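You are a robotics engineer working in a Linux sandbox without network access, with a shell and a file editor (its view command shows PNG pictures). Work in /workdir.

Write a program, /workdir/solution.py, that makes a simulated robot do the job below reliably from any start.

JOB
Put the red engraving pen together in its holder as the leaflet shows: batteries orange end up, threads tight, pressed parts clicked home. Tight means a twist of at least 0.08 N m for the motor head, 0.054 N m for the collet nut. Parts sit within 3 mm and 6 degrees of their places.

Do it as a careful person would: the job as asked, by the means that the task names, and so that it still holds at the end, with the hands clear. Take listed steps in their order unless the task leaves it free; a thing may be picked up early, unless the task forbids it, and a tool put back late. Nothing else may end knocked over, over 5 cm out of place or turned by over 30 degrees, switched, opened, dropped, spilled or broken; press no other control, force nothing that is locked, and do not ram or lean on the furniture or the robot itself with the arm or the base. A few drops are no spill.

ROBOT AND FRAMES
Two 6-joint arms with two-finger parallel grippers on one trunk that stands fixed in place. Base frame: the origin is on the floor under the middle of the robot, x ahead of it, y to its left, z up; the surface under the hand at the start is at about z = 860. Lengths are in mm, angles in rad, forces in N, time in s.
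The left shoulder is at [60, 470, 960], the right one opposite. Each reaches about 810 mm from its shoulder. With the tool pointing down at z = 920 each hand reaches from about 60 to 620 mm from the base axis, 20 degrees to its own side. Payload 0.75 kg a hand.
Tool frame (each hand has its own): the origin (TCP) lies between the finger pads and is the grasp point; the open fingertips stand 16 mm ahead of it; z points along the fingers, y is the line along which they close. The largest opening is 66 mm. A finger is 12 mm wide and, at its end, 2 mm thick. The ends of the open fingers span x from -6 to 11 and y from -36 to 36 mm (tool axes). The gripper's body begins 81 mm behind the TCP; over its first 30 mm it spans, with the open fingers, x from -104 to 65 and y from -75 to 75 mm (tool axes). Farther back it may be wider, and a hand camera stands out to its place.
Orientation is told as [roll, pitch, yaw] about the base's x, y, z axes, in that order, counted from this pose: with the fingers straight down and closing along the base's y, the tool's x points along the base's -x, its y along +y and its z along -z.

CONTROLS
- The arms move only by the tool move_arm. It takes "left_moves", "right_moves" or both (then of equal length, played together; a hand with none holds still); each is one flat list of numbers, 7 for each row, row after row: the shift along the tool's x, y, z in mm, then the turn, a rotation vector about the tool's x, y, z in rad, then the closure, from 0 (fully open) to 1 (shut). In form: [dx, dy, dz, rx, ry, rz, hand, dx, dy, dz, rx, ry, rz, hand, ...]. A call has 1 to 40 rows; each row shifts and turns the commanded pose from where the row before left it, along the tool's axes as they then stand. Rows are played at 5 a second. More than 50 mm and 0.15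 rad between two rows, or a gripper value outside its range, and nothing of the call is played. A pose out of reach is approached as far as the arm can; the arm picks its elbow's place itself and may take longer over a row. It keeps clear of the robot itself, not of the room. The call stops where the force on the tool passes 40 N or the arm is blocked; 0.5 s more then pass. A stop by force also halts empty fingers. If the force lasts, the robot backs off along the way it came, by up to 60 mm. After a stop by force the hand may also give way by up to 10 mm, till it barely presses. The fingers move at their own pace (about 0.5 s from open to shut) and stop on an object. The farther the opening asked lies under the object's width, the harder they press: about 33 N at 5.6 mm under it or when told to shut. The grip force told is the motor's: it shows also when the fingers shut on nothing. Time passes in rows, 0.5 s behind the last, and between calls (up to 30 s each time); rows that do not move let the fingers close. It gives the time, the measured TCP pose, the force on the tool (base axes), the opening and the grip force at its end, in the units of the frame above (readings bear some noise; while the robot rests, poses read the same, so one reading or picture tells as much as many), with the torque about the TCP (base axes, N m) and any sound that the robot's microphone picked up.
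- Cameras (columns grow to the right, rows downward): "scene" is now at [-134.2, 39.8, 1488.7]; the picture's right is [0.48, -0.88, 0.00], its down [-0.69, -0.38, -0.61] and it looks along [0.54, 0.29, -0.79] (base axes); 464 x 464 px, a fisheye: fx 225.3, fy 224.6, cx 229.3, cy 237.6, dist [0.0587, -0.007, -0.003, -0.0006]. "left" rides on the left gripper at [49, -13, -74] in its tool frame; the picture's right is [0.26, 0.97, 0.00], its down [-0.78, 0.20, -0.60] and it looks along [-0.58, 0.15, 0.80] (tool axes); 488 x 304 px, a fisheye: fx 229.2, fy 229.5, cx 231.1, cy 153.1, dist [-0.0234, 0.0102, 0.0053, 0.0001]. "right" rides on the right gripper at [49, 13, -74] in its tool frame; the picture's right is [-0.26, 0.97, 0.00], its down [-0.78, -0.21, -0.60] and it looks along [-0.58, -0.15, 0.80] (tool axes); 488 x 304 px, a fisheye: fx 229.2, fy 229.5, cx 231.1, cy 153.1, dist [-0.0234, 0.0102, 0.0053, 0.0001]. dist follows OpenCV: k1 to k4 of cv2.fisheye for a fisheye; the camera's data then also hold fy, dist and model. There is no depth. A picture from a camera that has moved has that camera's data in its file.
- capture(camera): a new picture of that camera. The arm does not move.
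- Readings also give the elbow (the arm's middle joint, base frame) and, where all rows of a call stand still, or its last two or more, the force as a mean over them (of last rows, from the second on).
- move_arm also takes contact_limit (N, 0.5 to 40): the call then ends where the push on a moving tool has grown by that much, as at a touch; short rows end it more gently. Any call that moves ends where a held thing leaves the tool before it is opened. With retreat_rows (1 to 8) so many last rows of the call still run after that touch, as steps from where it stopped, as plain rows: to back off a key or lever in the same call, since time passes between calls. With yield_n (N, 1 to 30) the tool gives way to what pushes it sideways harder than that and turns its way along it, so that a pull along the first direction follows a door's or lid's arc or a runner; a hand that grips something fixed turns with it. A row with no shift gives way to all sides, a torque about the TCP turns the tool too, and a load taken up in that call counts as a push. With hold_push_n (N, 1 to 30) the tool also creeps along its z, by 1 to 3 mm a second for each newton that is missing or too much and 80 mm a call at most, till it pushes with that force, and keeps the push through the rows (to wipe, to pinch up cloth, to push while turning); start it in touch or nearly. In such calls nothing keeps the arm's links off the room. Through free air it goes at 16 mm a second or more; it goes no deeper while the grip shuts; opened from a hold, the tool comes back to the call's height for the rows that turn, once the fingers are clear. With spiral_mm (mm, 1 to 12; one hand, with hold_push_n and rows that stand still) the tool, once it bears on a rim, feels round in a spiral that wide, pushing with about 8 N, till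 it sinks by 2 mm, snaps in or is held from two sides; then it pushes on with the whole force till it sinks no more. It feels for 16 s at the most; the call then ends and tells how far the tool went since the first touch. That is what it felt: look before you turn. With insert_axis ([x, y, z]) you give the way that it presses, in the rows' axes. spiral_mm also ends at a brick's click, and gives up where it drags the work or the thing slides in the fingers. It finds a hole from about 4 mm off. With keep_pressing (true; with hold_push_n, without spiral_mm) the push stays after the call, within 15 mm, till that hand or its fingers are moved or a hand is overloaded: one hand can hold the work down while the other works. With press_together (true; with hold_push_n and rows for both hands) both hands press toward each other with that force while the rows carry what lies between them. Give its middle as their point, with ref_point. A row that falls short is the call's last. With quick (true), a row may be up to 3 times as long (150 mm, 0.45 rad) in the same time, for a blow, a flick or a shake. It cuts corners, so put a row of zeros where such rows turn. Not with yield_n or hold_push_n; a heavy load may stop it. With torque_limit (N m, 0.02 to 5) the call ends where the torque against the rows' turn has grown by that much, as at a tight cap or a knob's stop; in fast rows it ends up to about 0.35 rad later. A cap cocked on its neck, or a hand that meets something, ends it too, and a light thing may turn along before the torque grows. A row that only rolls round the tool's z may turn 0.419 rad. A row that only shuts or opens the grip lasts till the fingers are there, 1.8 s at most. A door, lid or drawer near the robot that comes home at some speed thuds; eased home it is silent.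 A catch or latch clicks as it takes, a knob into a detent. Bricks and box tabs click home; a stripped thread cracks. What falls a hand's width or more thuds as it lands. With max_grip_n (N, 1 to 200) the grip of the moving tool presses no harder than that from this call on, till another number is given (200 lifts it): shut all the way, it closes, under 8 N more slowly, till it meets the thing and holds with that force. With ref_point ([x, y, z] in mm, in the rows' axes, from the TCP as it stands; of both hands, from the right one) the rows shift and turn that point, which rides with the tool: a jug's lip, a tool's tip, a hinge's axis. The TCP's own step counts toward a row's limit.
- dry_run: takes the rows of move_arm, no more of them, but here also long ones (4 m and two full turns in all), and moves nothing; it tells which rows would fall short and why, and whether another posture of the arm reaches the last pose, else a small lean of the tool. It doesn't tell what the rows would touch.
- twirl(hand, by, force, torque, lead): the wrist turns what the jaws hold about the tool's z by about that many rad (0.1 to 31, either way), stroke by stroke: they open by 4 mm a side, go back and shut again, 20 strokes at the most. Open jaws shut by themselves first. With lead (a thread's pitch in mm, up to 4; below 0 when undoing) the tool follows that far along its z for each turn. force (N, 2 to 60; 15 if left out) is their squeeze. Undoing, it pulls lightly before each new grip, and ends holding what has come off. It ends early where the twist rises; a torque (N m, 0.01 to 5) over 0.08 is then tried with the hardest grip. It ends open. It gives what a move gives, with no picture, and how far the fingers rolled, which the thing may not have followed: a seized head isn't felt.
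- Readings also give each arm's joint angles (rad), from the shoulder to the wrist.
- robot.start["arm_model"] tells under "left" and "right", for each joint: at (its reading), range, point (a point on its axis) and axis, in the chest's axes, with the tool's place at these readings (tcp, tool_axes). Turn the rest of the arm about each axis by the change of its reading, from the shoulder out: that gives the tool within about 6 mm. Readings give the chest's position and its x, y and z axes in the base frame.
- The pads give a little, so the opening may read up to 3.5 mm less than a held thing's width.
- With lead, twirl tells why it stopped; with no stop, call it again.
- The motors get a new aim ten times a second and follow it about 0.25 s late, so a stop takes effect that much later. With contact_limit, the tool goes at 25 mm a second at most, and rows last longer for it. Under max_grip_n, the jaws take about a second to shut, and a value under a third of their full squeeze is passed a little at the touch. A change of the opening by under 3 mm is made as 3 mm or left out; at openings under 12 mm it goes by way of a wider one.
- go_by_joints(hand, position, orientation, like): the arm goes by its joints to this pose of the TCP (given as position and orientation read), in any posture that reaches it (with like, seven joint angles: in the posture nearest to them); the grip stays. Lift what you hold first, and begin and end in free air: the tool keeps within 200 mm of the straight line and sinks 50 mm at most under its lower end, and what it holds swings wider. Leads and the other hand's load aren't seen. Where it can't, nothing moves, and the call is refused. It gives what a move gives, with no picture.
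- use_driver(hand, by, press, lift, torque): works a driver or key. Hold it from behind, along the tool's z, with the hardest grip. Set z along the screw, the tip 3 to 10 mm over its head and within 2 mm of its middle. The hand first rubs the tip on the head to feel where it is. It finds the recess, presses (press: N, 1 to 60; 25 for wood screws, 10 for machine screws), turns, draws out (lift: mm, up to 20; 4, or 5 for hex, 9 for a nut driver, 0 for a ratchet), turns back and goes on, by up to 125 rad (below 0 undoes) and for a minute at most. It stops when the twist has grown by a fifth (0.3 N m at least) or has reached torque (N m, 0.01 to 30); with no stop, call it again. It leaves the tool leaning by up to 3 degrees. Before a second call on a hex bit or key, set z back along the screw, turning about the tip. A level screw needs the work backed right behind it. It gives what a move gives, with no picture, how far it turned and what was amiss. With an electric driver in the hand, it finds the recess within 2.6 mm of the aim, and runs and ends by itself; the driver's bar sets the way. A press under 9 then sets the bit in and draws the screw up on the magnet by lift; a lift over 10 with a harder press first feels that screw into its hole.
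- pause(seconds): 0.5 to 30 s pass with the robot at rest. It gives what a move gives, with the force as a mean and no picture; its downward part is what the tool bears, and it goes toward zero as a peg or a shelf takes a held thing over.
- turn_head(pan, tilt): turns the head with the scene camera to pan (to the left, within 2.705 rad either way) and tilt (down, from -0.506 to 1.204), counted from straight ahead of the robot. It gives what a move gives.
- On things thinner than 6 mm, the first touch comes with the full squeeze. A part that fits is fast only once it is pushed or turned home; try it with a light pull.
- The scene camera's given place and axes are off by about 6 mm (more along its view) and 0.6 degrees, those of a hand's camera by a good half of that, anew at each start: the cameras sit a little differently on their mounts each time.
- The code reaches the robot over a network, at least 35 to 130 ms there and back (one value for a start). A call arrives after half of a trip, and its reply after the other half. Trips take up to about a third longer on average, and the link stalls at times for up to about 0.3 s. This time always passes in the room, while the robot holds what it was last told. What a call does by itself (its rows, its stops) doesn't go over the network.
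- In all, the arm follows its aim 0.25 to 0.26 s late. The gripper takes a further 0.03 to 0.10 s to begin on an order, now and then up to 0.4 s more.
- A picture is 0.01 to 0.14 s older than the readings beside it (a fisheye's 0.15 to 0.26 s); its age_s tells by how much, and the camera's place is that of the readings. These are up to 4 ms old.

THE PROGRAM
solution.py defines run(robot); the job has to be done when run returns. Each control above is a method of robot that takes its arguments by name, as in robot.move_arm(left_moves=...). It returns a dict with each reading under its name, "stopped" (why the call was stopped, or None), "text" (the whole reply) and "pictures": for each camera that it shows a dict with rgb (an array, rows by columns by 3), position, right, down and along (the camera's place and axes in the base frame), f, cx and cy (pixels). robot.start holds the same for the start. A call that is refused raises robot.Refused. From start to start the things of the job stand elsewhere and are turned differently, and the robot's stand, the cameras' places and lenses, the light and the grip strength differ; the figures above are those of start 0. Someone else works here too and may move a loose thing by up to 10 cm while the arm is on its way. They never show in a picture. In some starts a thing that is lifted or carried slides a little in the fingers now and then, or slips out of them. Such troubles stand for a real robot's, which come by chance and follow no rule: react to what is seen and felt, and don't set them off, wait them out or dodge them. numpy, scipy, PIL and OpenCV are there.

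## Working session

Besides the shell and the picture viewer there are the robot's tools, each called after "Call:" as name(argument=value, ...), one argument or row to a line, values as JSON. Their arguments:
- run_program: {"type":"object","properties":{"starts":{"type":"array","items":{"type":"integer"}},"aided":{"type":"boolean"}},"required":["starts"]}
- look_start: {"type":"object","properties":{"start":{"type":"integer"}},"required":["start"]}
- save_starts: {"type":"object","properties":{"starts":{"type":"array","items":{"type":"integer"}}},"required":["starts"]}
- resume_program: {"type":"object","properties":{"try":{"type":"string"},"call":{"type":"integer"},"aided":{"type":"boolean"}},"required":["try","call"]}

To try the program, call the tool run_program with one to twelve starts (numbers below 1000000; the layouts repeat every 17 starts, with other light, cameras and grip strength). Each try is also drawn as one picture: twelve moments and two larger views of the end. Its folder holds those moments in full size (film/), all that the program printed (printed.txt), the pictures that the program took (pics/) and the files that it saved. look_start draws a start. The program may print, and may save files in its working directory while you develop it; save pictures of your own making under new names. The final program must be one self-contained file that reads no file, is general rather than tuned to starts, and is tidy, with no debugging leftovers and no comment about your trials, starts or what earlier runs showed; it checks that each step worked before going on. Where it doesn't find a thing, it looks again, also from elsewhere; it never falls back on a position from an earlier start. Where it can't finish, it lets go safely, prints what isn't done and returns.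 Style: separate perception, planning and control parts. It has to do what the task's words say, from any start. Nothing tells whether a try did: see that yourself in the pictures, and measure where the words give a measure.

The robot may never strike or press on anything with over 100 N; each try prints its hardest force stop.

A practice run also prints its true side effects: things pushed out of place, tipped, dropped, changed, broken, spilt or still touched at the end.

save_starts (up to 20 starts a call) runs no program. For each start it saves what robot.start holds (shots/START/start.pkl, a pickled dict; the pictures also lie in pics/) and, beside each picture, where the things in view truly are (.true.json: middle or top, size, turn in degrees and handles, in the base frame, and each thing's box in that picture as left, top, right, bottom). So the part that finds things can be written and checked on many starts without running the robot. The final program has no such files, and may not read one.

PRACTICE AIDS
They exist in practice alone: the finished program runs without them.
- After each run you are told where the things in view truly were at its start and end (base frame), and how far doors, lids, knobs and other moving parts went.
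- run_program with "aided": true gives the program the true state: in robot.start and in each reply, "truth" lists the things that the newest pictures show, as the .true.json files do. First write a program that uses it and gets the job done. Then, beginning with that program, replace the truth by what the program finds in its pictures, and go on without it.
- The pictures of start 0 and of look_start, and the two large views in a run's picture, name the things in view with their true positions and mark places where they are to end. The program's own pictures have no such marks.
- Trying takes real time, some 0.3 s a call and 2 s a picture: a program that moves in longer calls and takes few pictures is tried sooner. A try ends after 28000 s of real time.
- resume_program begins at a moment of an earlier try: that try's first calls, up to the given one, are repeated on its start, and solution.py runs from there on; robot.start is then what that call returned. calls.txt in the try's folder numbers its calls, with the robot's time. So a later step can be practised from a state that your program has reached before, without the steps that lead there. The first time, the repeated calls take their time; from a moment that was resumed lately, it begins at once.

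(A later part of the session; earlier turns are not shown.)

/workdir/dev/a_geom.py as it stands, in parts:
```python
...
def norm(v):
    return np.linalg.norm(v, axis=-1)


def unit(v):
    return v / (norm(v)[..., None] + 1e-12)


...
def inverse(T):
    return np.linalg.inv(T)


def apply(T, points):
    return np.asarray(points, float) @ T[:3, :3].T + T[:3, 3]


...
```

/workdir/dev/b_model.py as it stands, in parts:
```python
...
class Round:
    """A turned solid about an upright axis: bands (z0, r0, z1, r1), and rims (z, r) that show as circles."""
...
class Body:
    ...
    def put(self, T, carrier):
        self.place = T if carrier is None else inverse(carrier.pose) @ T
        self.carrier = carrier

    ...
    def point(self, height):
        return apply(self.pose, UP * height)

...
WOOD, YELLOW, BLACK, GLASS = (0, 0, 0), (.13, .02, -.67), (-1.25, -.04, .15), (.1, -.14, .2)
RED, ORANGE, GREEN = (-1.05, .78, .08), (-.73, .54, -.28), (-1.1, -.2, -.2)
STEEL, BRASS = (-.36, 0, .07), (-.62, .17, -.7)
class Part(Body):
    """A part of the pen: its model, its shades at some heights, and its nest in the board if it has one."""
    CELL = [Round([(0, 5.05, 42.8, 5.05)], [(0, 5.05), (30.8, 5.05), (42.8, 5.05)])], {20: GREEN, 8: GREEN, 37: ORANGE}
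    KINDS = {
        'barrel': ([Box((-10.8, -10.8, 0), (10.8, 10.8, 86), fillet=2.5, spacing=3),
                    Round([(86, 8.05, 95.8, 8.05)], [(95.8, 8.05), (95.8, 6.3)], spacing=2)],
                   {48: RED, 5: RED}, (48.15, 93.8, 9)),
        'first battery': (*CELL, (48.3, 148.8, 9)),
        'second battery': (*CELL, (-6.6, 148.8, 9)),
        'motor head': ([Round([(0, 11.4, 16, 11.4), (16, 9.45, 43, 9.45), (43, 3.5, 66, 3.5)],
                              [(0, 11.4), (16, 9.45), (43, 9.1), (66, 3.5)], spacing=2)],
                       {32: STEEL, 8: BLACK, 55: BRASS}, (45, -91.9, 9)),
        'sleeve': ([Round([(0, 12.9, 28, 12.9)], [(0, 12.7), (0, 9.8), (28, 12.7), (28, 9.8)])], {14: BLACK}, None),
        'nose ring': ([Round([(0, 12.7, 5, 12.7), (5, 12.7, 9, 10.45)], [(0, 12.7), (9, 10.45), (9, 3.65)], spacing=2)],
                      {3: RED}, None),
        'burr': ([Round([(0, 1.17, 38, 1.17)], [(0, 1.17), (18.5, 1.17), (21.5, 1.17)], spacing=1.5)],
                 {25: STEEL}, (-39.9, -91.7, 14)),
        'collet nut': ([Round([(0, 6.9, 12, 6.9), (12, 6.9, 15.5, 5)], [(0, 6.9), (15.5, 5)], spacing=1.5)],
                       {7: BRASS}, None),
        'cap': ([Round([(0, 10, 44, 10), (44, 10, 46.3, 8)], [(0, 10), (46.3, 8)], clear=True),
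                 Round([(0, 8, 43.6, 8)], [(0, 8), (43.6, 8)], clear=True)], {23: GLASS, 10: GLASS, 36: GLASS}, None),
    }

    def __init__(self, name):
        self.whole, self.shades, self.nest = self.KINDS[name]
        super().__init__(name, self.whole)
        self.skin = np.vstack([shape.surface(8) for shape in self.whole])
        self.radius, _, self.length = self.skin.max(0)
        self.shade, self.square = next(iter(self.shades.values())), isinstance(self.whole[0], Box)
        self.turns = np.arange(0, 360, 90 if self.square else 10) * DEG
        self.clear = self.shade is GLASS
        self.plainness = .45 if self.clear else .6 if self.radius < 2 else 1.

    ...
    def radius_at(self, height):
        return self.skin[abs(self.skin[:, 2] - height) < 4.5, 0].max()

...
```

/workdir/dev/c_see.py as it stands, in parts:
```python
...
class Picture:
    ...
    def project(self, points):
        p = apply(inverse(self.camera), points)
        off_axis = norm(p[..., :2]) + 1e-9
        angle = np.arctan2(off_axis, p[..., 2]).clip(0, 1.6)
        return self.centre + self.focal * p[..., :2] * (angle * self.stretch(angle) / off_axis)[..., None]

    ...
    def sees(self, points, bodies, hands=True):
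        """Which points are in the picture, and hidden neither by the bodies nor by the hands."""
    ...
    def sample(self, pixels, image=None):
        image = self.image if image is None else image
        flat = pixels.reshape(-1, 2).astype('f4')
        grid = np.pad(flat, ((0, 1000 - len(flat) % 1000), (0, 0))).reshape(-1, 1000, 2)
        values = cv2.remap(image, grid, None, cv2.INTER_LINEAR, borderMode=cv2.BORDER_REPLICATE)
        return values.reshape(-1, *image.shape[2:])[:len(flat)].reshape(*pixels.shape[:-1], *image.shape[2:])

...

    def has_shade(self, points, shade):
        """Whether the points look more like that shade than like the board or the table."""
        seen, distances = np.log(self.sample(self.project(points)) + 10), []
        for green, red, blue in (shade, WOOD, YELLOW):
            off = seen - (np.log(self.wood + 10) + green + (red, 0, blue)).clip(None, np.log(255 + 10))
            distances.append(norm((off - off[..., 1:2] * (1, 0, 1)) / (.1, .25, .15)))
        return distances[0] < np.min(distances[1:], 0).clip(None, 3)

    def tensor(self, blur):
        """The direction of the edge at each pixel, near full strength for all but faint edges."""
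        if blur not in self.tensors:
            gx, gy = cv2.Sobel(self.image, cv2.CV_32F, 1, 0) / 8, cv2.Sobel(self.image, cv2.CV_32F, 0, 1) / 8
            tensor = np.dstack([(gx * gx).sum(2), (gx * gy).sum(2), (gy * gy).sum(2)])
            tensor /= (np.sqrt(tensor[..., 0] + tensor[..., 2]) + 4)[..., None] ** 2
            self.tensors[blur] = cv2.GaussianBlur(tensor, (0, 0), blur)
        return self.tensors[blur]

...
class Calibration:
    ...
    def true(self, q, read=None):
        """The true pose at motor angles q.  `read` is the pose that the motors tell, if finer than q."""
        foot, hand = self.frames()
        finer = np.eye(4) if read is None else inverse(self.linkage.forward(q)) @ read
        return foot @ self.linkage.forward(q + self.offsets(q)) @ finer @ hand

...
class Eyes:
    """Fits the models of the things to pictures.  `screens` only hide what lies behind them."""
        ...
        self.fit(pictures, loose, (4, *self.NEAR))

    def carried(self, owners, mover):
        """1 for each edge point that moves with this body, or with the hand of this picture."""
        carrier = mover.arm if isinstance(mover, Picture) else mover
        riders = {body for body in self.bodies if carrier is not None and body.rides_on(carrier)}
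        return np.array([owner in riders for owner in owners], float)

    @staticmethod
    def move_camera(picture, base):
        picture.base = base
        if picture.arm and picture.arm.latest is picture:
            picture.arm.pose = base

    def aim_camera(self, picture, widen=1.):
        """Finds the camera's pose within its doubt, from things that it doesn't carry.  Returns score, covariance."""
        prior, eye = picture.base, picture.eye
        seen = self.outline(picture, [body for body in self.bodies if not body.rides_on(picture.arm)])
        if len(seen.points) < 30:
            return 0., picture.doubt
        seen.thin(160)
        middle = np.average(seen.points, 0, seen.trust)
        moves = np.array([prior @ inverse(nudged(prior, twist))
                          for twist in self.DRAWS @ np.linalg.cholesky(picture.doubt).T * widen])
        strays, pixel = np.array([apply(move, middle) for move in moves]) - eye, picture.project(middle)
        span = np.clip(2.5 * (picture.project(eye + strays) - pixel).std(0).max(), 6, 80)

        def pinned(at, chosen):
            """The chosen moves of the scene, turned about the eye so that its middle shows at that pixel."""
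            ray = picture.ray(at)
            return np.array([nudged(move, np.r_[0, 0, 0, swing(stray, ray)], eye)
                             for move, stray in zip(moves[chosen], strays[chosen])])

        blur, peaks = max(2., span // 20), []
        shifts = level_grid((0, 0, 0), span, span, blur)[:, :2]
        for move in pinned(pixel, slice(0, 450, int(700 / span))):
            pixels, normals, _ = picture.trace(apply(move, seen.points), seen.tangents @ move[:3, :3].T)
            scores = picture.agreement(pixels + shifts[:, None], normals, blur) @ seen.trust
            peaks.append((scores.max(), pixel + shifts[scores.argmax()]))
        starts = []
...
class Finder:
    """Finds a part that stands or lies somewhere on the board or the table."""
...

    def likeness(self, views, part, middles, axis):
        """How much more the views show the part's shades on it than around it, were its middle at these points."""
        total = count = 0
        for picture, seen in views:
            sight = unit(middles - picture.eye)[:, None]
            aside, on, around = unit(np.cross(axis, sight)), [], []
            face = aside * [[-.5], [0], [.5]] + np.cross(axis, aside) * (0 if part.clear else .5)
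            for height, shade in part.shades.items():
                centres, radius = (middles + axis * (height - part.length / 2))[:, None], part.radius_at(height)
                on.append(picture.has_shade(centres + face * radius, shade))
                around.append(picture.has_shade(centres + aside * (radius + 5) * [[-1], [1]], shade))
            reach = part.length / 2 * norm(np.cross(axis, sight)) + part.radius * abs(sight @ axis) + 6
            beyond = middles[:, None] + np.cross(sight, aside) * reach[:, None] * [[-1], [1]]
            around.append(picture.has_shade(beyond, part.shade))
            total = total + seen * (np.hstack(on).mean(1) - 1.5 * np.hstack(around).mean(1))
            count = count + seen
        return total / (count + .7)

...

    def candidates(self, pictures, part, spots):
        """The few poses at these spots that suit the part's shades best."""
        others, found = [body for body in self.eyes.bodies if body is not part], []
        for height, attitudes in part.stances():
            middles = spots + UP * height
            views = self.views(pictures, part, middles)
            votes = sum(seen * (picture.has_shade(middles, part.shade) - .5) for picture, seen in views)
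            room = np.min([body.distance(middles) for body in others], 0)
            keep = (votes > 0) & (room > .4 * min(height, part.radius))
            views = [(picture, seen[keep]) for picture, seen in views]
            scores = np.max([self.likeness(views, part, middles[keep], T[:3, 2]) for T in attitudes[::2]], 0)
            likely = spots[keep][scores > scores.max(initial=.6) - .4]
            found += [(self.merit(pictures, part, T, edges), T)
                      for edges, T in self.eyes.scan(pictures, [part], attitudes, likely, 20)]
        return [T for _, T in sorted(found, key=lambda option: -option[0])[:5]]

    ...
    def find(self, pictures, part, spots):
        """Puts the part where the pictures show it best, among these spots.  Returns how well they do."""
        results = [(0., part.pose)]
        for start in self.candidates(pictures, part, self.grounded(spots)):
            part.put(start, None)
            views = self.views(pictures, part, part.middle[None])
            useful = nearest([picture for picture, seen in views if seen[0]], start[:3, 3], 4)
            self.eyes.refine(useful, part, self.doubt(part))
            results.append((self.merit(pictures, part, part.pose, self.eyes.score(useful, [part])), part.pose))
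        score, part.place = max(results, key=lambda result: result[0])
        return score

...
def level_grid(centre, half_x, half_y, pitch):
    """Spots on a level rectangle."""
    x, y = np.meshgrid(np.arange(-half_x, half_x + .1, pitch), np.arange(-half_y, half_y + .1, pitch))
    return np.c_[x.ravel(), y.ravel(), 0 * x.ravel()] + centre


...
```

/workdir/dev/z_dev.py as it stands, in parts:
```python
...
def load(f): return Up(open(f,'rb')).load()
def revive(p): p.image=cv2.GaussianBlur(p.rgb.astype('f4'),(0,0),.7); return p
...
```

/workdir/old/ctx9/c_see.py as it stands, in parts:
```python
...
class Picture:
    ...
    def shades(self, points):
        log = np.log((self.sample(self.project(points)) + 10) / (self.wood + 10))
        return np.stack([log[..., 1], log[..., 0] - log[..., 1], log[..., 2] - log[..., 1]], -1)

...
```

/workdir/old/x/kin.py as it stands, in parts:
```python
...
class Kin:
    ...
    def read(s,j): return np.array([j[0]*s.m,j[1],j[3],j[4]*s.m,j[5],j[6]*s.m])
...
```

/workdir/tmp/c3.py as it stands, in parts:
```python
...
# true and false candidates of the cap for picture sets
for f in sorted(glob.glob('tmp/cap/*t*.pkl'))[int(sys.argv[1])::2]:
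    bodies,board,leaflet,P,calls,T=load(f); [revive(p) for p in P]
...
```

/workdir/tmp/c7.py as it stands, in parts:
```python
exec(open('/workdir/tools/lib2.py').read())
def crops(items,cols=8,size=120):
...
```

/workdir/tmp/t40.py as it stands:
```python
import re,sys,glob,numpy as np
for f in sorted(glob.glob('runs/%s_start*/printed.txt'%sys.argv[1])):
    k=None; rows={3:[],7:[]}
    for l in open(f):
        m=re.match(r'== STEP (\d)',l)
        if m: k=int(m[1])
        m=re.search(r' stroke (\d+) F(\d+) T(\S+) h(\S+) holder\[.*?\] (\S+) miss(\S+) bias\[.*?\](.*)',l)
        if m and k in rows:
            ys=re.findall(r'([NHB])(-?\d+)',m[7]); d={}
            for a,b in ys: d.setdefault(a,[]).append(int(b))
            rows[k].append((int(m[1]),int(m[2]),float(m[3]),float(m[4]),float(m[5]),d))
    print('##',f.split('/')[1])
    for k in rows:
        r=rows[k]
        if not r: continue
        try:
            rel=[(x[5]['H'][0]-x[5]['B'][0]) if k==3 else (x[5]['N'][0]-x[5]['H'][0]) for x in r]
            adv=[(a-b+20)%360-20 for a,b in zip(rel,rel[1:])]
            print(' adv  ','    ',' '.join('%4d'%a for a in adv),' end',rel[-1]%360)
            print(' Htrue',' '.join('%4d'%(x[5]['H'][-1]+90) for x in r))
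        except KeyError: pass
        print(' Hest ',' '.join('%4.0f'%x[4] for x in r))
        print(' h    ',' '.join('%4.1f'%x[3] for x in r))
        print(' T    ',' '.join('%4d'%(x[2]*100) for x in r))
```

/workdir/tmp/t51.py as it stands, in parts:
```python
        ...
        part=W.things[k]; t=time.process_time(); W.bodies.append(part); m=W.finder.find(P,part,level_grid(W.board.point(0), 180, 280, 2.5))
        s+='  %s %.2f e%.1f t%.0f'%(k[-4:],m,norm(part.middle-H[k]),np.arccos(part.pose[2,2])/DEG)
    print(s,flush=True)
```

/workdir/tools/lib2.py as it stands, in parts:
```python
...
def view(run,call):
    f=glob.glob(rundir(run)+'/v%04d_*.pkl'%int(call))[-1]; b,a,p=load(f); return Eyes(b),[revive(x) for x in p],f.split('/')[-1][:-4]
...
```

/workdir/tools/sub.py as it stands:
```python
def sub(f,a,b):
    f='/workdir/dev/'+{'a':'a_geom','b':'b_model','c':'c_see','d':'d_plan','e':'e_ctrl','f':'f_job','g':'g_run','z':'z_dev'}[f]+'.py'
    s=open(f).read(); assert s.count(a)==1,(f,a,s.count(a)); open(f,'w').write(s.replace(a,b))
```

```bash
cd /workdir && PYTHONPATH=tools python - <<'E'
from sub import sub
import re
s=open('dev/c_see.py').read()
a=s.index('    def has_shade(self, points, shade):'); b=s.index('    def tensor(self, blur):')
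s=s[:a]+'''    def tints(self, points):
        return np.log(self.sample(self.project(points)) + 10)

    def unlikeness(self, tints, shade):
        """How far the tints lie from a shade, in units of what light and shadow do to it."""
        green, red, blue = shade
        off = tints - (np.log(self.wood + 10) + green + (red, 0, blue)).clip(None, np.log(255 + 10))
        return norm((off - off[..., 1:2] * (1, 0, 1)) / (.1, .25, .15))

    def has_shade(self, tints, shade):
        """Whether the tints look more like that shade than like the board or the table."""
        ground = np.minimum(self.unlikeness(tints, WOOD), self.unlikeness(tints, YELLOW))
        return self.unlikeness(tints, shade) < ground.clip(None, 3)

    def stands_out(self, on, around, shade):
        """For each row of points: how much more those `on` a thing have its shade than those `around` it.

        Glass takes on some of the ground's colour, and shows by being bluer than what lies around it.
        """
        on, around = self.tints(on), self.tints(around)
        if shade is not GLASS:
            return self.has_shade(on, shade).mean(1) - 1.5 * self.has_shade(around, shade).mean(1)
        blueness = np.median(on @ (-1, 0, 1), 1, keepdims=True)
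        return (self.unlikeness(on, shade) < 2).mean(1) - 1.5 * (around @ (-1, 0, 1) > blueness - .08).mean(1)

'''+s[b:]
a=s.index('    def likeness(self, views'); b=s.index('    def candidates(self, pictures')
s=s[:a]+'''    @staticmethod
    def likeness(views, part, middles, axis):
        """How much more the views show the part's shades on it than around it, were its middle at these points."""
        total = 0
        for picture, weight in views:
            sight = unit(middles - picture.eye)[:, None]
            aside = unit(np.cross(axis, sight))
            face = aside * [[-.5], [0], [.5]] + np.cross(axis, aside) * (0 if part.clear else .5)
            reach = part.length / 2 * norm(np.cross(axis, sight)) + part.radius * abs(sight @ axis) + 6
            ends = middles[:, None] + np.cross(sight, aside) * reach[:, None] * [[-1], [1]]
            for shade, heights in part.shades.items():
                slices = [(middles[:, None] + axis * (h - part.length / 2), part.radius_at(h)) for h in heights]
                on = np.hstack([centre + face * radius for centre, radius in slices])
                around = np.hstack([centre + aside * (radius + 5) * [[-1], [1]] for centre, radius in slices] + [ends])
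                total = total + weight * picture.stands_out(on, around, shade) / len(part.shades)
        return total / (sum(weight for _, weight in views) + .7)

    def views(self, pictures, part, middles):
        """Each picture with its weight for each of these points: less from afar, and none if the point is hidden."""
        others = self.eyes.others(part)
        return [(picture, picture.sees(middles, others) * (230 / norm(middles - picture.eye)).clip(0, 1) ** 2)
                for picture in pictures]

'''+s[b:]
open('dev/c_see.py','w').write(s)
sub('c','''            votes = sum(seen * (picture.has_shade(middles, part.shade) - .5) for picture, seen in views)
''','''            votes = sum(weight * (view.has_shade(view.tints(middles), part.shade) - .5) for view, weight in views)
''')
sub('c','''            views = [(picture, seen[keep]) for picture, seen in views]''','''            views = [(picture, weight[keep]) for picture, weight in views]''')
sub('c','''[picture for picture, seen in views if seen[0]]''','''[picture for picture, weight in views if weight[0]]''')
sub('b',"{20: GREEN, 8: GREEN, 37: ORANGE}","{GREEN: [8, 20], ORANGE: [37]}")
sub('b',"{48: RED, 5: RED}","{RED: [5, 48]}")
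sub('b',"{32: STEEL, 8: BLACK, 55: BRASS}","{STEEL: [32], BLACK: [8], BRASS: [55]}")
sub('b',"{14: BLACK}","{BLACK: [14]}")
sub('b',"{3: RED}","{RED: [3]}")
sub('b',"{25: STEEL}","{STEEL: [25]}")
sub('b',"{7: BRASS}","{BRASS: [7]}")
sub('b',"{23: GLASS, 10: GLASS, 36: GLASS}","{GLASS: [10, 23, 36]}")
sub('b',"next(iter(self.shades.values()))","next(iter(self.shades))")
sub('b','''    CELL = [Round([(0, 5.05, 42.8, 5.05)], [(0, 5.05), (30.8, 5.05), (42.8, 5.05)])], {GREEN: [8, 20], ORANGE: [37]}''','''    CELL = [Round([(0, 5.05, 42.8, 5.05)], [(0, 5.05), (30.8, 5.05), (42.8, 5.05)])], {GREEN: [8, 20], ORANGE: [37]}''')
E
./mk && awk 'length>120{print FILENAME": "FNR": "length}' dev/[a-g]_*.py
cat > tmp/c10.py <<'E'
exec(open('/workdir/tools/lib2.py').read())
for f in sorted(glob.glob('tmp/cap/*t*.pkl'))[int(sys.argv[1])::2]:
    bodies,board,leaflet,P,calls,T=load(f); [revive(p) for p in P]
    old={b.name:b for b in bodies}; true={}
    for k in ('sleeve','nose ring','collet nut','cap'):
        if k=='cap': old[k].put(T,None)
        true[k]=old[k].middle; bodies.remove(old[k])
    E=Eyes(bodies,[leaflet]); F=Finder(E,board); spots=level_grid(board.point(0),180,280,2.5); s=f[8:-4]
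    for k in true:
        part=Part(k); bodies.append(part); t=time.process_time(); m=F.find(P[:10],part,spots); s+='  %s %.2f e%.1f'%(k[-3:],m,norm(part.middle-true[k]))
    s+=' cpu%.0f'%(time.process_time()-t)
    m=F.find(P[:10],part,spots[norm((spots-true['cap'])[:,:2])>45]); s+=' false %.2f %s'%(m,apply(inverse(board.pose),part.middle)[:2].round())
    print(s,flush=True)
E
export OMP_NUM_THREADS=1; (python tmp/c10.py 0 > tmp/o0 2>&1 & python tmp/c10.py 1 > tmp/o1 2>&1; wait); sort tmp/o0 tmp/o1
```

```text
Still running in the background as job /tmp/bash_jobs.1000/81563d490df7 (pid 15977).
```

```bash
cd /workdir && sed 's/_start/_/; s/ \+/ /g; s/0\././g' /tmp/bash_jobs.1000/81563d490df7/stdout; cat /tmp/bash_jobs.1000/81563d490df7/stderr
```

```text
055_85 eve .50 e1.5 ing .59 e.2 nut .62 e.1 cap .27 e2.5 cpu7 false .09 [ 166. -26.]
055_91 eve .59 e.6 ing .68 e.1 nut .68 e.1 cap .27 e.4 cpu7 false .07 [ 163. -265.]
055_98 eve .50 e.8 ing .69 e.1 nut .68 e.1 cap .28 e1.5 cpu7 false .11 [ 164. -266.]
055_99 eve .62 e.9 ing .65 e.2 nut .57 e.2 cap .24 e1.3 cpu6 false .07 [-71. 219.]
057_60 eve .55 e.8 ing .72 e.1 nut .65 e.0 cap .22 e1.6 cpu6 false .13 [ 185. -265.]
057_73 eve .55 e1.6 ing .73 e.1 nut .66 e.1 cap .28 e1.2 cpu6 false .08 [ -77. -259.]
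057_83 eve .52 e.8 ing .73 e.1 nut .70 e.1 cap .28 e1.2 cpu7 false .14 [ 148. -281.]
057_84 eve .54 e1.1 ing .72 e.1 nut .63 e.1 cap .26 e2.9 cpu7 false .08 [-85. 219.]
057_88 eve .53 e.8 ing .72 e.1 nut .63 e.0 cap .31 e3.0 cpu6 false .15 [ 147. -279.]
057_89 eve .59 e8.6 ing .64 e.1 nut .68 e.1 cap .27 e1.2 cpu8 false .08 [-84. 22.]
057_92 eve .64 e.6 ing .66 e.2 nut .61 e.2 cap .41 e1.7 cpu6 false .05 [ 74. 236.]
057_97 eve .66 e.7 ing .71 e.1 nut .69 e.1 cap .18 e1.1 cpu6 false .14 [ 164. -266.]
058_100 eve .51 e1.4 ing .74 e.1 nut .67 e.1 cap .31 e1.8 cpu6 false .10 [ 159. -266.]
058_102 eve .52 e3.4 ing .70 e.1 nut .66 e.1 cap .31 e2.9 cpu6 false .05 [-5. 214.]
058_103 eve .63 e.4 ing .74 e.1 nut .67 e.0 cap .29 e1.2 cpu6 false .14 [-135. 62.]
058_104 eve .66 e1.0 ing .70 e.1 nut .68 e.0 cap .35 e.8 cpu6 false .09 [ 172. -26.]
058_105 eve .53 e.7 ing .68 e.2 nut .64 e.1 cap .29 e2.7 cpu6 false .07 [177. .]
058_106 eve .48 e.7 ing .69 e.1 nut .63 e.1 cap .20 e.6 cpu9 false .08 [ 15. -28.]
058_107 eve .60 e.6 ing .74 e.1 nut .62 e.1 cap .24 e3.9 cpu7 false .12 [ -77. -258.]
058_108 eve .68 e1.9 ing .68 e.1 nut .66 e.1 cap .34 e1.1 cpu7 false .08 [ 165. -265.]
058_109 eve .66 e.4 ing .68 e.2 nut .61 e.1 cap .34 e.7 cpu7 false .10 [ 164. -261.]
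058_110 eve .55 e.7 ing .70 e.1 nut .65 e.0 cap .25 e.8 cpu7 false .05 [-85. 219.]
058_111 eve .61 e.2 ing .63 e.2 nut .57 e.1 cap .29 e.8 cpu6 false .10 [ 167. -264.]
061_112 eve .48 e1.1 ing .66 e.1 nut .64 e.0 cap .22 e2.2 cpu7 false .10 [-75. 224.]
061_113 eve .56 e1.5 ing .59 e.2 nut .52 e.1 cap .21 e2.6 cpu7 false .11 [ 172. -265.]
061_114 eve .64 e.9 ing .72 e.1 nut .66 e.1 cap .19 e1.0 cpu8 false .15 [ 163. -265.]
061_115 eve .49 e1.7 ing .73 e.1 nut .69 e.1 cap .29 e.5 cpu7 false .11 [-46. 212.]
061_116 eve .57 e.9 ing .68 e.1 nut .65 e.1 cap .24 e2.6 cpu6 false .07 [ -87. -236.]
061_117 eve .62 e.8 ing .70 e.1 nut .65 e.1 cap .34 e2.7 cpu6 false .09 [-11. -266.]
061_118 eve .43 e1.3 ing .69 e.1 nut .65 e.1 cap .31 e2.1 cpu7 false .10 [ 181. -258.]
061_119 eve .63 e1.8 ing .70 e.1 nut .54 e.1 cap .26 e1.6 cpu6 false .10 [ 153. -268.]
061_120 eve .65 e.9 ing .75 e.1 nut .63 e.1 cap .29 e2.1 cpu6 false .05 [155. -15.]
061_121 eve .64 e.4 ing .69 e.1 nut .67 e.0 cap .34 e1.0 cpu7 false .07 [-84. 22.]
061_122 eve .56 e.3 ing .67 e.1 nut .64 e.2 cap .30 e3.1 cpu7 false .07 [ 37. 202.]
061_123 eve .52 e.9 ing .59 e.3 nut .65 e.1 cap .24 e.8 cpu7 false .07 [-85. 219.]
063_124 eve .61 e1.2 ing .67 e.1 nut .60 e.1 cap .22 e4.2 cpu7 false .21 [ -66. -133.]
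063_125 eve .67 e1.0 ing .68 e.1 nut .64 e.1 cap .31 e.7 cpu7 false .08 [ 15. -28.]
063_126 eve .62 e.1 ing .68 e.2 nut .63 e.0 cap .36 e2.2 cpu6 false .05 [ 47. 207.]
063_127 eve .51 e.3 ing .73 e.2 nut .61 e.1 cap .23 e.5 cpu6 false .06 [-29. 206.]
063_128 eve .58 e.4 ing .71 e.1 nut .68 e.1 cap .29 e1.1 cpu6 false .14 [ 148. -281.]
063_129 eve .47 e.4 ing .67 e.2 nut .62 e.0 cap .24 e4.4 cpu6 false .09 [ 168. -265.]
064_130 eve .24 e3.6 ing .66 e.1 nut .59 e.1 cap .29 e.9 cpu7 false .13 [ 168. -267.]
064_131 eve .59 e.2 ing .65 e3.1 nut .65 e.2 cap .20 e.6 cpu6 false .10 [ 167. -266.]
064_132 eve .45 e.2 ing .68 e.2 nut .60 e.1 cap .24 e2.3 cpu7 false .09 [ 148. -28.]
064_133 eve .55 e.1 ing .67 e.1 nut .64 e.1 cap .27 e2.0 cpu6 false .09 [ 165. -261.]
064_134 eve .47 e.3 ing .68 e.1 nut .59 e.1 cap .34 e3.1 cpu6 false .10 [ 163. -265.]
064_135 eve .50 e.2 ing .62 e.1 nut .64 e.1 cap .25 e2.4 cpu6 false .05 [-64. 218.]
064_136 eve .56 e.2 ing .65 e.1 nut .16 e.5 cap .29 e1.8 cpu6 false .06 [-84. 218.]
064_137 eve .63 e.1 ing .66 e.1 nut .61 e.1 cap .31 e.3 cpu7 false .08 [-69. 217.]
064_138 eve .59 e.3 ing .67 e.1 nut .66 e.1 cap .31 e.8 cpu6 false .05 [-51. 214.]
064_139 eve .59 e.0 ing .66 e.1 nut .61 e.5 cap .35 e2.1 cpu7 false .10 [ 146. -272.]
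064_140 eve .52 e3.7 ing .66 e.3 nut .65 e.2 cap .21 e1.4 cpu9 false .08 [ 15. -279.]
064_141 eve .63 e.0 ing .67 e.1 nut .61 e.1 cap .28 e3.0 cpu7 false .08 [ -77. -26.]
```

```bash
cd /workdir; ./pr 64_130 150 | grep -B9 -A10 "TROUBLE 415"; echo ......; ./pr 64_134 150 | grep -E "orient|find cap"; ./pr 64_134 150 | sed -n '/STEP 8/,$p' | grep -v "glance . ok" | head -48; echo .....; ./pr 64_141 150 | sed -n '/STEP 4/,/STEP 5/p' | grep -v "glance . ok" | head -22
```

```text
385-385 sink [-0.3 -0. -0.4]
389-389 strokes left t45 h6 100
402-404 look motor 0.60 l:0.60/0.60[0.1 0.1 -0.8] mv0.0/0.2 rel[0. -0. 91.] lean0.2
405-406 align [-0.4 -0.3 -0.1]
406-409 sink [0.3 -0.9 4.3]
410-410 align [0.5 -0.1 1.4]
410-412 sink [0.5 0.4 -3. ]
413-413 align [0.6 0.4 0.9]
413-415 sink [0.2 -0.3 -3.3]
 TROUBLE 415 approach the fingers do not get around the motor head
Trouble with the motor head: the fingers do not get around the motor head.
417-417 strokes left t45 h6 100
420-422 look motor 0.60 l:0.60/0.60[-0. 0.1 -0.4] mv0.1/0.2 rel[0. -0. 91.1] lean0.2
423-423 align [-0.3 -0.2 -1.5]
423-425 sink [-0.6 -0.4 0.7]
425-431 stroke 11 F9 T0.14 h90.7 holder[0.5 -0. ] 0.1 miss2.0 bias[0.4 -0.4 0.4] N-90 H-169 B-92 H-90
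431-437 stroke 11 F9 T0.12 h90.3 holder[0.7 0.2] -0.2 miss1.2 bias[0.6 -0.3 0.8] N-90 H93 B-93 H-90
437-443 stroke 11 F9 T0.12 h89.7 holder[0.6 0.1] -0.2 miss1.1 bias[0.6 -0.2 1.2] N-90 H-7 B-93 H-90
443-449 stroke 11 F9 T0.10 h89.5 holder[0.8 0. ] 0.2 miss0.5 bias[0.9 -0.2 1.2] N-90 H-105 B-91 H-90
449-455 stroke 11 F9 T0.14 h88.9 holder[0.7 0. ] 0.0 miss1.1 bias[0.6 -0. 1.3] N-90 H155 B-93 H-90
......
72-72 find cap 0.33 edge 0.31 rel[-121.8 -166.2 10.2] t90 h63 cpu10
82-82 find cap 0.25 edge 0.24 rel[-123. -168.1 10. ] t91 h-118
92-92 orient -0.05 0.12 0.22 0.16 h-118 t90
== STEP 8 cap call 854 t=1262 real 1783
854-854 grasp right t5 h-118 part-tilt 95
863-865 look cap 0.26 r:0.27/0.26[0.3 1.5 2.2] mv1.1/1.6
866-866 align [0.1 -0.4 -0.9]
866-868 sink [1. 0.1 1.1]
868-869 set_width width 17.8
869-871 look cap 0.27 r:0.28/0.27[0.2 0. -0.2] mv0.6/0.6
872-872 seating t95 h53
 REFUSED 875 go_by_joints it found no way there; nothing moved
878-881 look cap 0.15 l:0.38/0.19[0.1 -0.3 0.4] r:0.11/0.11[-0.1 -0.9 -0.7] mv0.8/1.3 rel[2.1 -2.3 123.4] lean1.5
882-885 look cap 0.19 l:0.40/0.27[0.6 -0.4 0. ] r:0.19/0.11[-0.9 0.4 3.1] mv2.0/0.7 rel[-1.9 -1.4 103. ] lean0.9
885-887 align [0.9 0.1 -0.8]
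887-890 sink [0.3 -0.5 -7. ]
890-893 look cap 0.19 l:0.39/0.27[0. -0.2 0.2] r:0.22/0.13[-0.2 -0. -2.3] mv2.2/0.0 rel[-0.2 -0.5 95.3] lean0.7
894-897 look cap 0.18 l:0.41/0.26[-0. -0.1 -0.1] r:0.19/0.11[0.1 -0.3 2.5] mv2.0/0.4 rel[-0.7 0.2 100.1] lean0.1
897-898 align [0.2 -0.5 0.1]
898-902 sink [-1.4 -0.2 -6.9]
902-905 look cap 0.18 l:0.41/0.27[0.1 -0. 0.1] r:0.21/0.11[-0.6 0. -2.3] mv0.1/0.2 rel[-0.8 -0.2 93.1] lean1.1
 TROUBLE 905 put_on the cap does not go on
Trouble with the cap: the cap does not go on.
 REFUSED 909 go_by_joints it found no way there; nothing moved
912-914 look cap 0.17 r:0.34/0.17[-0.3 -0.1 -3.8] mv0.5/0.8
915-921 sink [0.6 -1. -1.8]
925-925 grasp right t5 h124 part-tilt 95
932-934 look cap 0.31 r:0.36/0.31[-1.2 -0.4 -0.1] mv4.1/1.3
935-936 align [0.5 0.1 1.2]
936-937 sink [0.1 0.1 0.2]
937-938 set_width width 18.2
938-940 look cap 0.30 r:0.32/0.30[-0.2 0.2 -0.3] mv0.6/0.4
941-941 seating t94 h47
950-953 look cap 0.18 l:0.43/0.26[0.3 -0.2 0.3] r:0.11/0.11[-0.4 -1.7 -1.4] mv0.8/0.3 rel[3.7 -1.2 128.1] lean1.3
954-957 look cap 0.19 l:0.43/0.31[0.3 -0.1 -0. ] r:0.19/0.08[-0.4 -0.1 2.3] mv3.2/0.6 rel[-1.6 -1. 101.1] lean0.6
957-958 align [0.1 -0.7 0.4]
958-962 sink [0.2 -0.1 -0.6]
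962-964 sink [0.2 0.3 0.1]
965-968 look cap 0.23 l:0.42/0.35[-0. -0.1 0.4] r:0.26/0.12[0.3 0. -2.3] mv3.1/0.4 rel[0.1 -0.3 77.5] lean0.7
968-971 align [-0.2 -0.1 0.6]
971-974 sink [0.1 0.2 1. ]
 ![981 move_arm] heard: snap
974-981 sink [0.1 0.2 -0.4]
985-988 look cap 0.27 l:0.42/0.32[0.1 0.1 -0.1] r:0.26/0.20[-0.2 -0. 0.3] mv0.1/0.2 rel[0. -0.1 52.8] lean0.2
 TRUE clear gua [455.0, -10.0] y-120 t0 z[1020.0, 1066.0]; assembly [455.0, -10.0] y-90 t0 z[869.0, 911.0];
The cap is in place and has clicked.
END calls 993 t=1444 real 1998
 
.....
== STEP 4 sleeve call 432 t=607 real 875
432-432 grasp right t45 h-70 part-tilt 45
441-443 look sleeve 0.63 r:0.45/0.63[-0.5 0.1 -0.3] mv0.0/0.1
444-446 align [0.4 -0.4 0.2]
446-448 sink [0.2 -0.3 0.2]
448-450 set_width width 19.8
450-452 look sleeve 0.45 r:0.33/0.45[0.4 -0.1 0.1] mv0.5/0.4
 ![453 move_arm] stopped in row 11 (right hand): the held thing left the tool; the commanded pose is now the measured one
 TROUBLE 453 take a move of the right arm went wrong (stopped in row 11 (right hand): the held thing left the tool; the commanded pose is now the meas
Trouble with the sleeve: a move of the right arm went wrong (stopped in row 11 (right hand): the held thing left the tool; the commanded pose is now t
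470-473 glance r unlocked 0.23 d222 t25 h0
473-473 find sleeve 0.57 edge 0.56 rel[23.2 -177.6 22.2] t3 h-27 cpu3
487-487 find sleeve 0.54 edge 0.62 rel[22.7 -177.2 23.2] t1 h32
487-487 grasp right t36 h-111 part-tilt 35
501-503 look sleeve 0.64 r:0.35/0.64[-1. -2.6 -2.2] mv0.8/0.5
504-507 align [0.7 -0.4 -0.7]
507-509 sink [0.2 -0.5 1.2]
509-511 set_width width 19.7
511-513 look sleeve 0.49 r:0.27/0.49[-0.6 -0.3 -0.2] mv0.7/0.7
514-514 seating t36 h38
522-525 look sleeve 0.47 l:0.42/0.49[0. 0.3 1.3] r:0.52/0.44[-1.1 -0.6 0.1] mv0.1/0.2 rel[-0.3 1. 88.2] lean0.1
526-529 look sleeve 0.39 l:0.39/0.36[-0.3 -0.1 0.1] r:0.54/0.41[0.2 -0.1 -0.2] mv0.2/0.5 rel[-1.3 0.5 51.5] lean0.6
```

```bash
cd /workdir && python tmp/t40.py 064 | grep -E '^##|adv|Htrue' | awk '/##/{printf "\n%s ",substr($2,10)} /adv/{printf "| adv ..%s %s %s %s %s %s ",$(NF-7),$(NF-6),$(NF-5),$(NF-4),$(NF-3),$(NF-2)} /Htrue/{printf "H %s %s %s %s ",$(NF-3),$(NF-2),$(NF-1),$NF}'; echo; ./mk dev
```

```text
130 | adv ..78 0 0 15 0 0 H 0 0 -1 -1 | adv ..91 81 7 0 -1 0 H -1 -1 -1 -1 
131 | adv ..98 83 4 3 5 1 H 0 0 -1 -4 | adv ..100 102 94 12 -1 0 H -4 -4 -4 -4 
132 | adv ..1 1 0 10 -1 0 H 0 0 0 -1 | adv ..94 97 79 14 -1 1 H -1 -1 -1 -1 
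133 | adv ..85 3 1 10 0 0 H 0 0 -2 -4 | adv ..94 91 52 0 -1 1 H -4 -4 -4 -4 
134 | adv ..2 1 0 13 0 0 H 0 0 0 0 | adv ..76 70 30 2 1 5 H 0 0 0 0 
135 | adv ..0 0 0 0 7 0 H 0 0 -1 -5 | adv ..95 100 82 8 0 0 H -5 -5 -5 -5 
136 | adv ..-1 0 0 10 0 0 H 0 -1 -1 -2 | adv ..91 87 19 0 0 0 H -2 -2 -2 -2 
137 | adv ..86 2 1 11 0 0 H 0 0 0 0 | adv ..89 91 84 0 0 0 H 0 0 0 0 
138 | adv ..0 0 -1 9 0 0 H 0 -2 -2 -3 | adv ..90 90 90 54 2 6 H -3 -3 -3 -3 
139 | adv ..79 0 0 13 0 0 H 0 0 0 0 | adv ..90 85 4 1 -1 0 H 0 0 0 0 
140 | adv ..82 3 0 12 0 0 H 0 0 0 0 | adv ..89 90 79 0 0 0 H 0 0 0 0 
141 | adv ..5 1 0 9 0 -1 H 0 0 -1 -2 | adv ..90 90 80 0 -1 0 H -2 -2 -2 -6 
```

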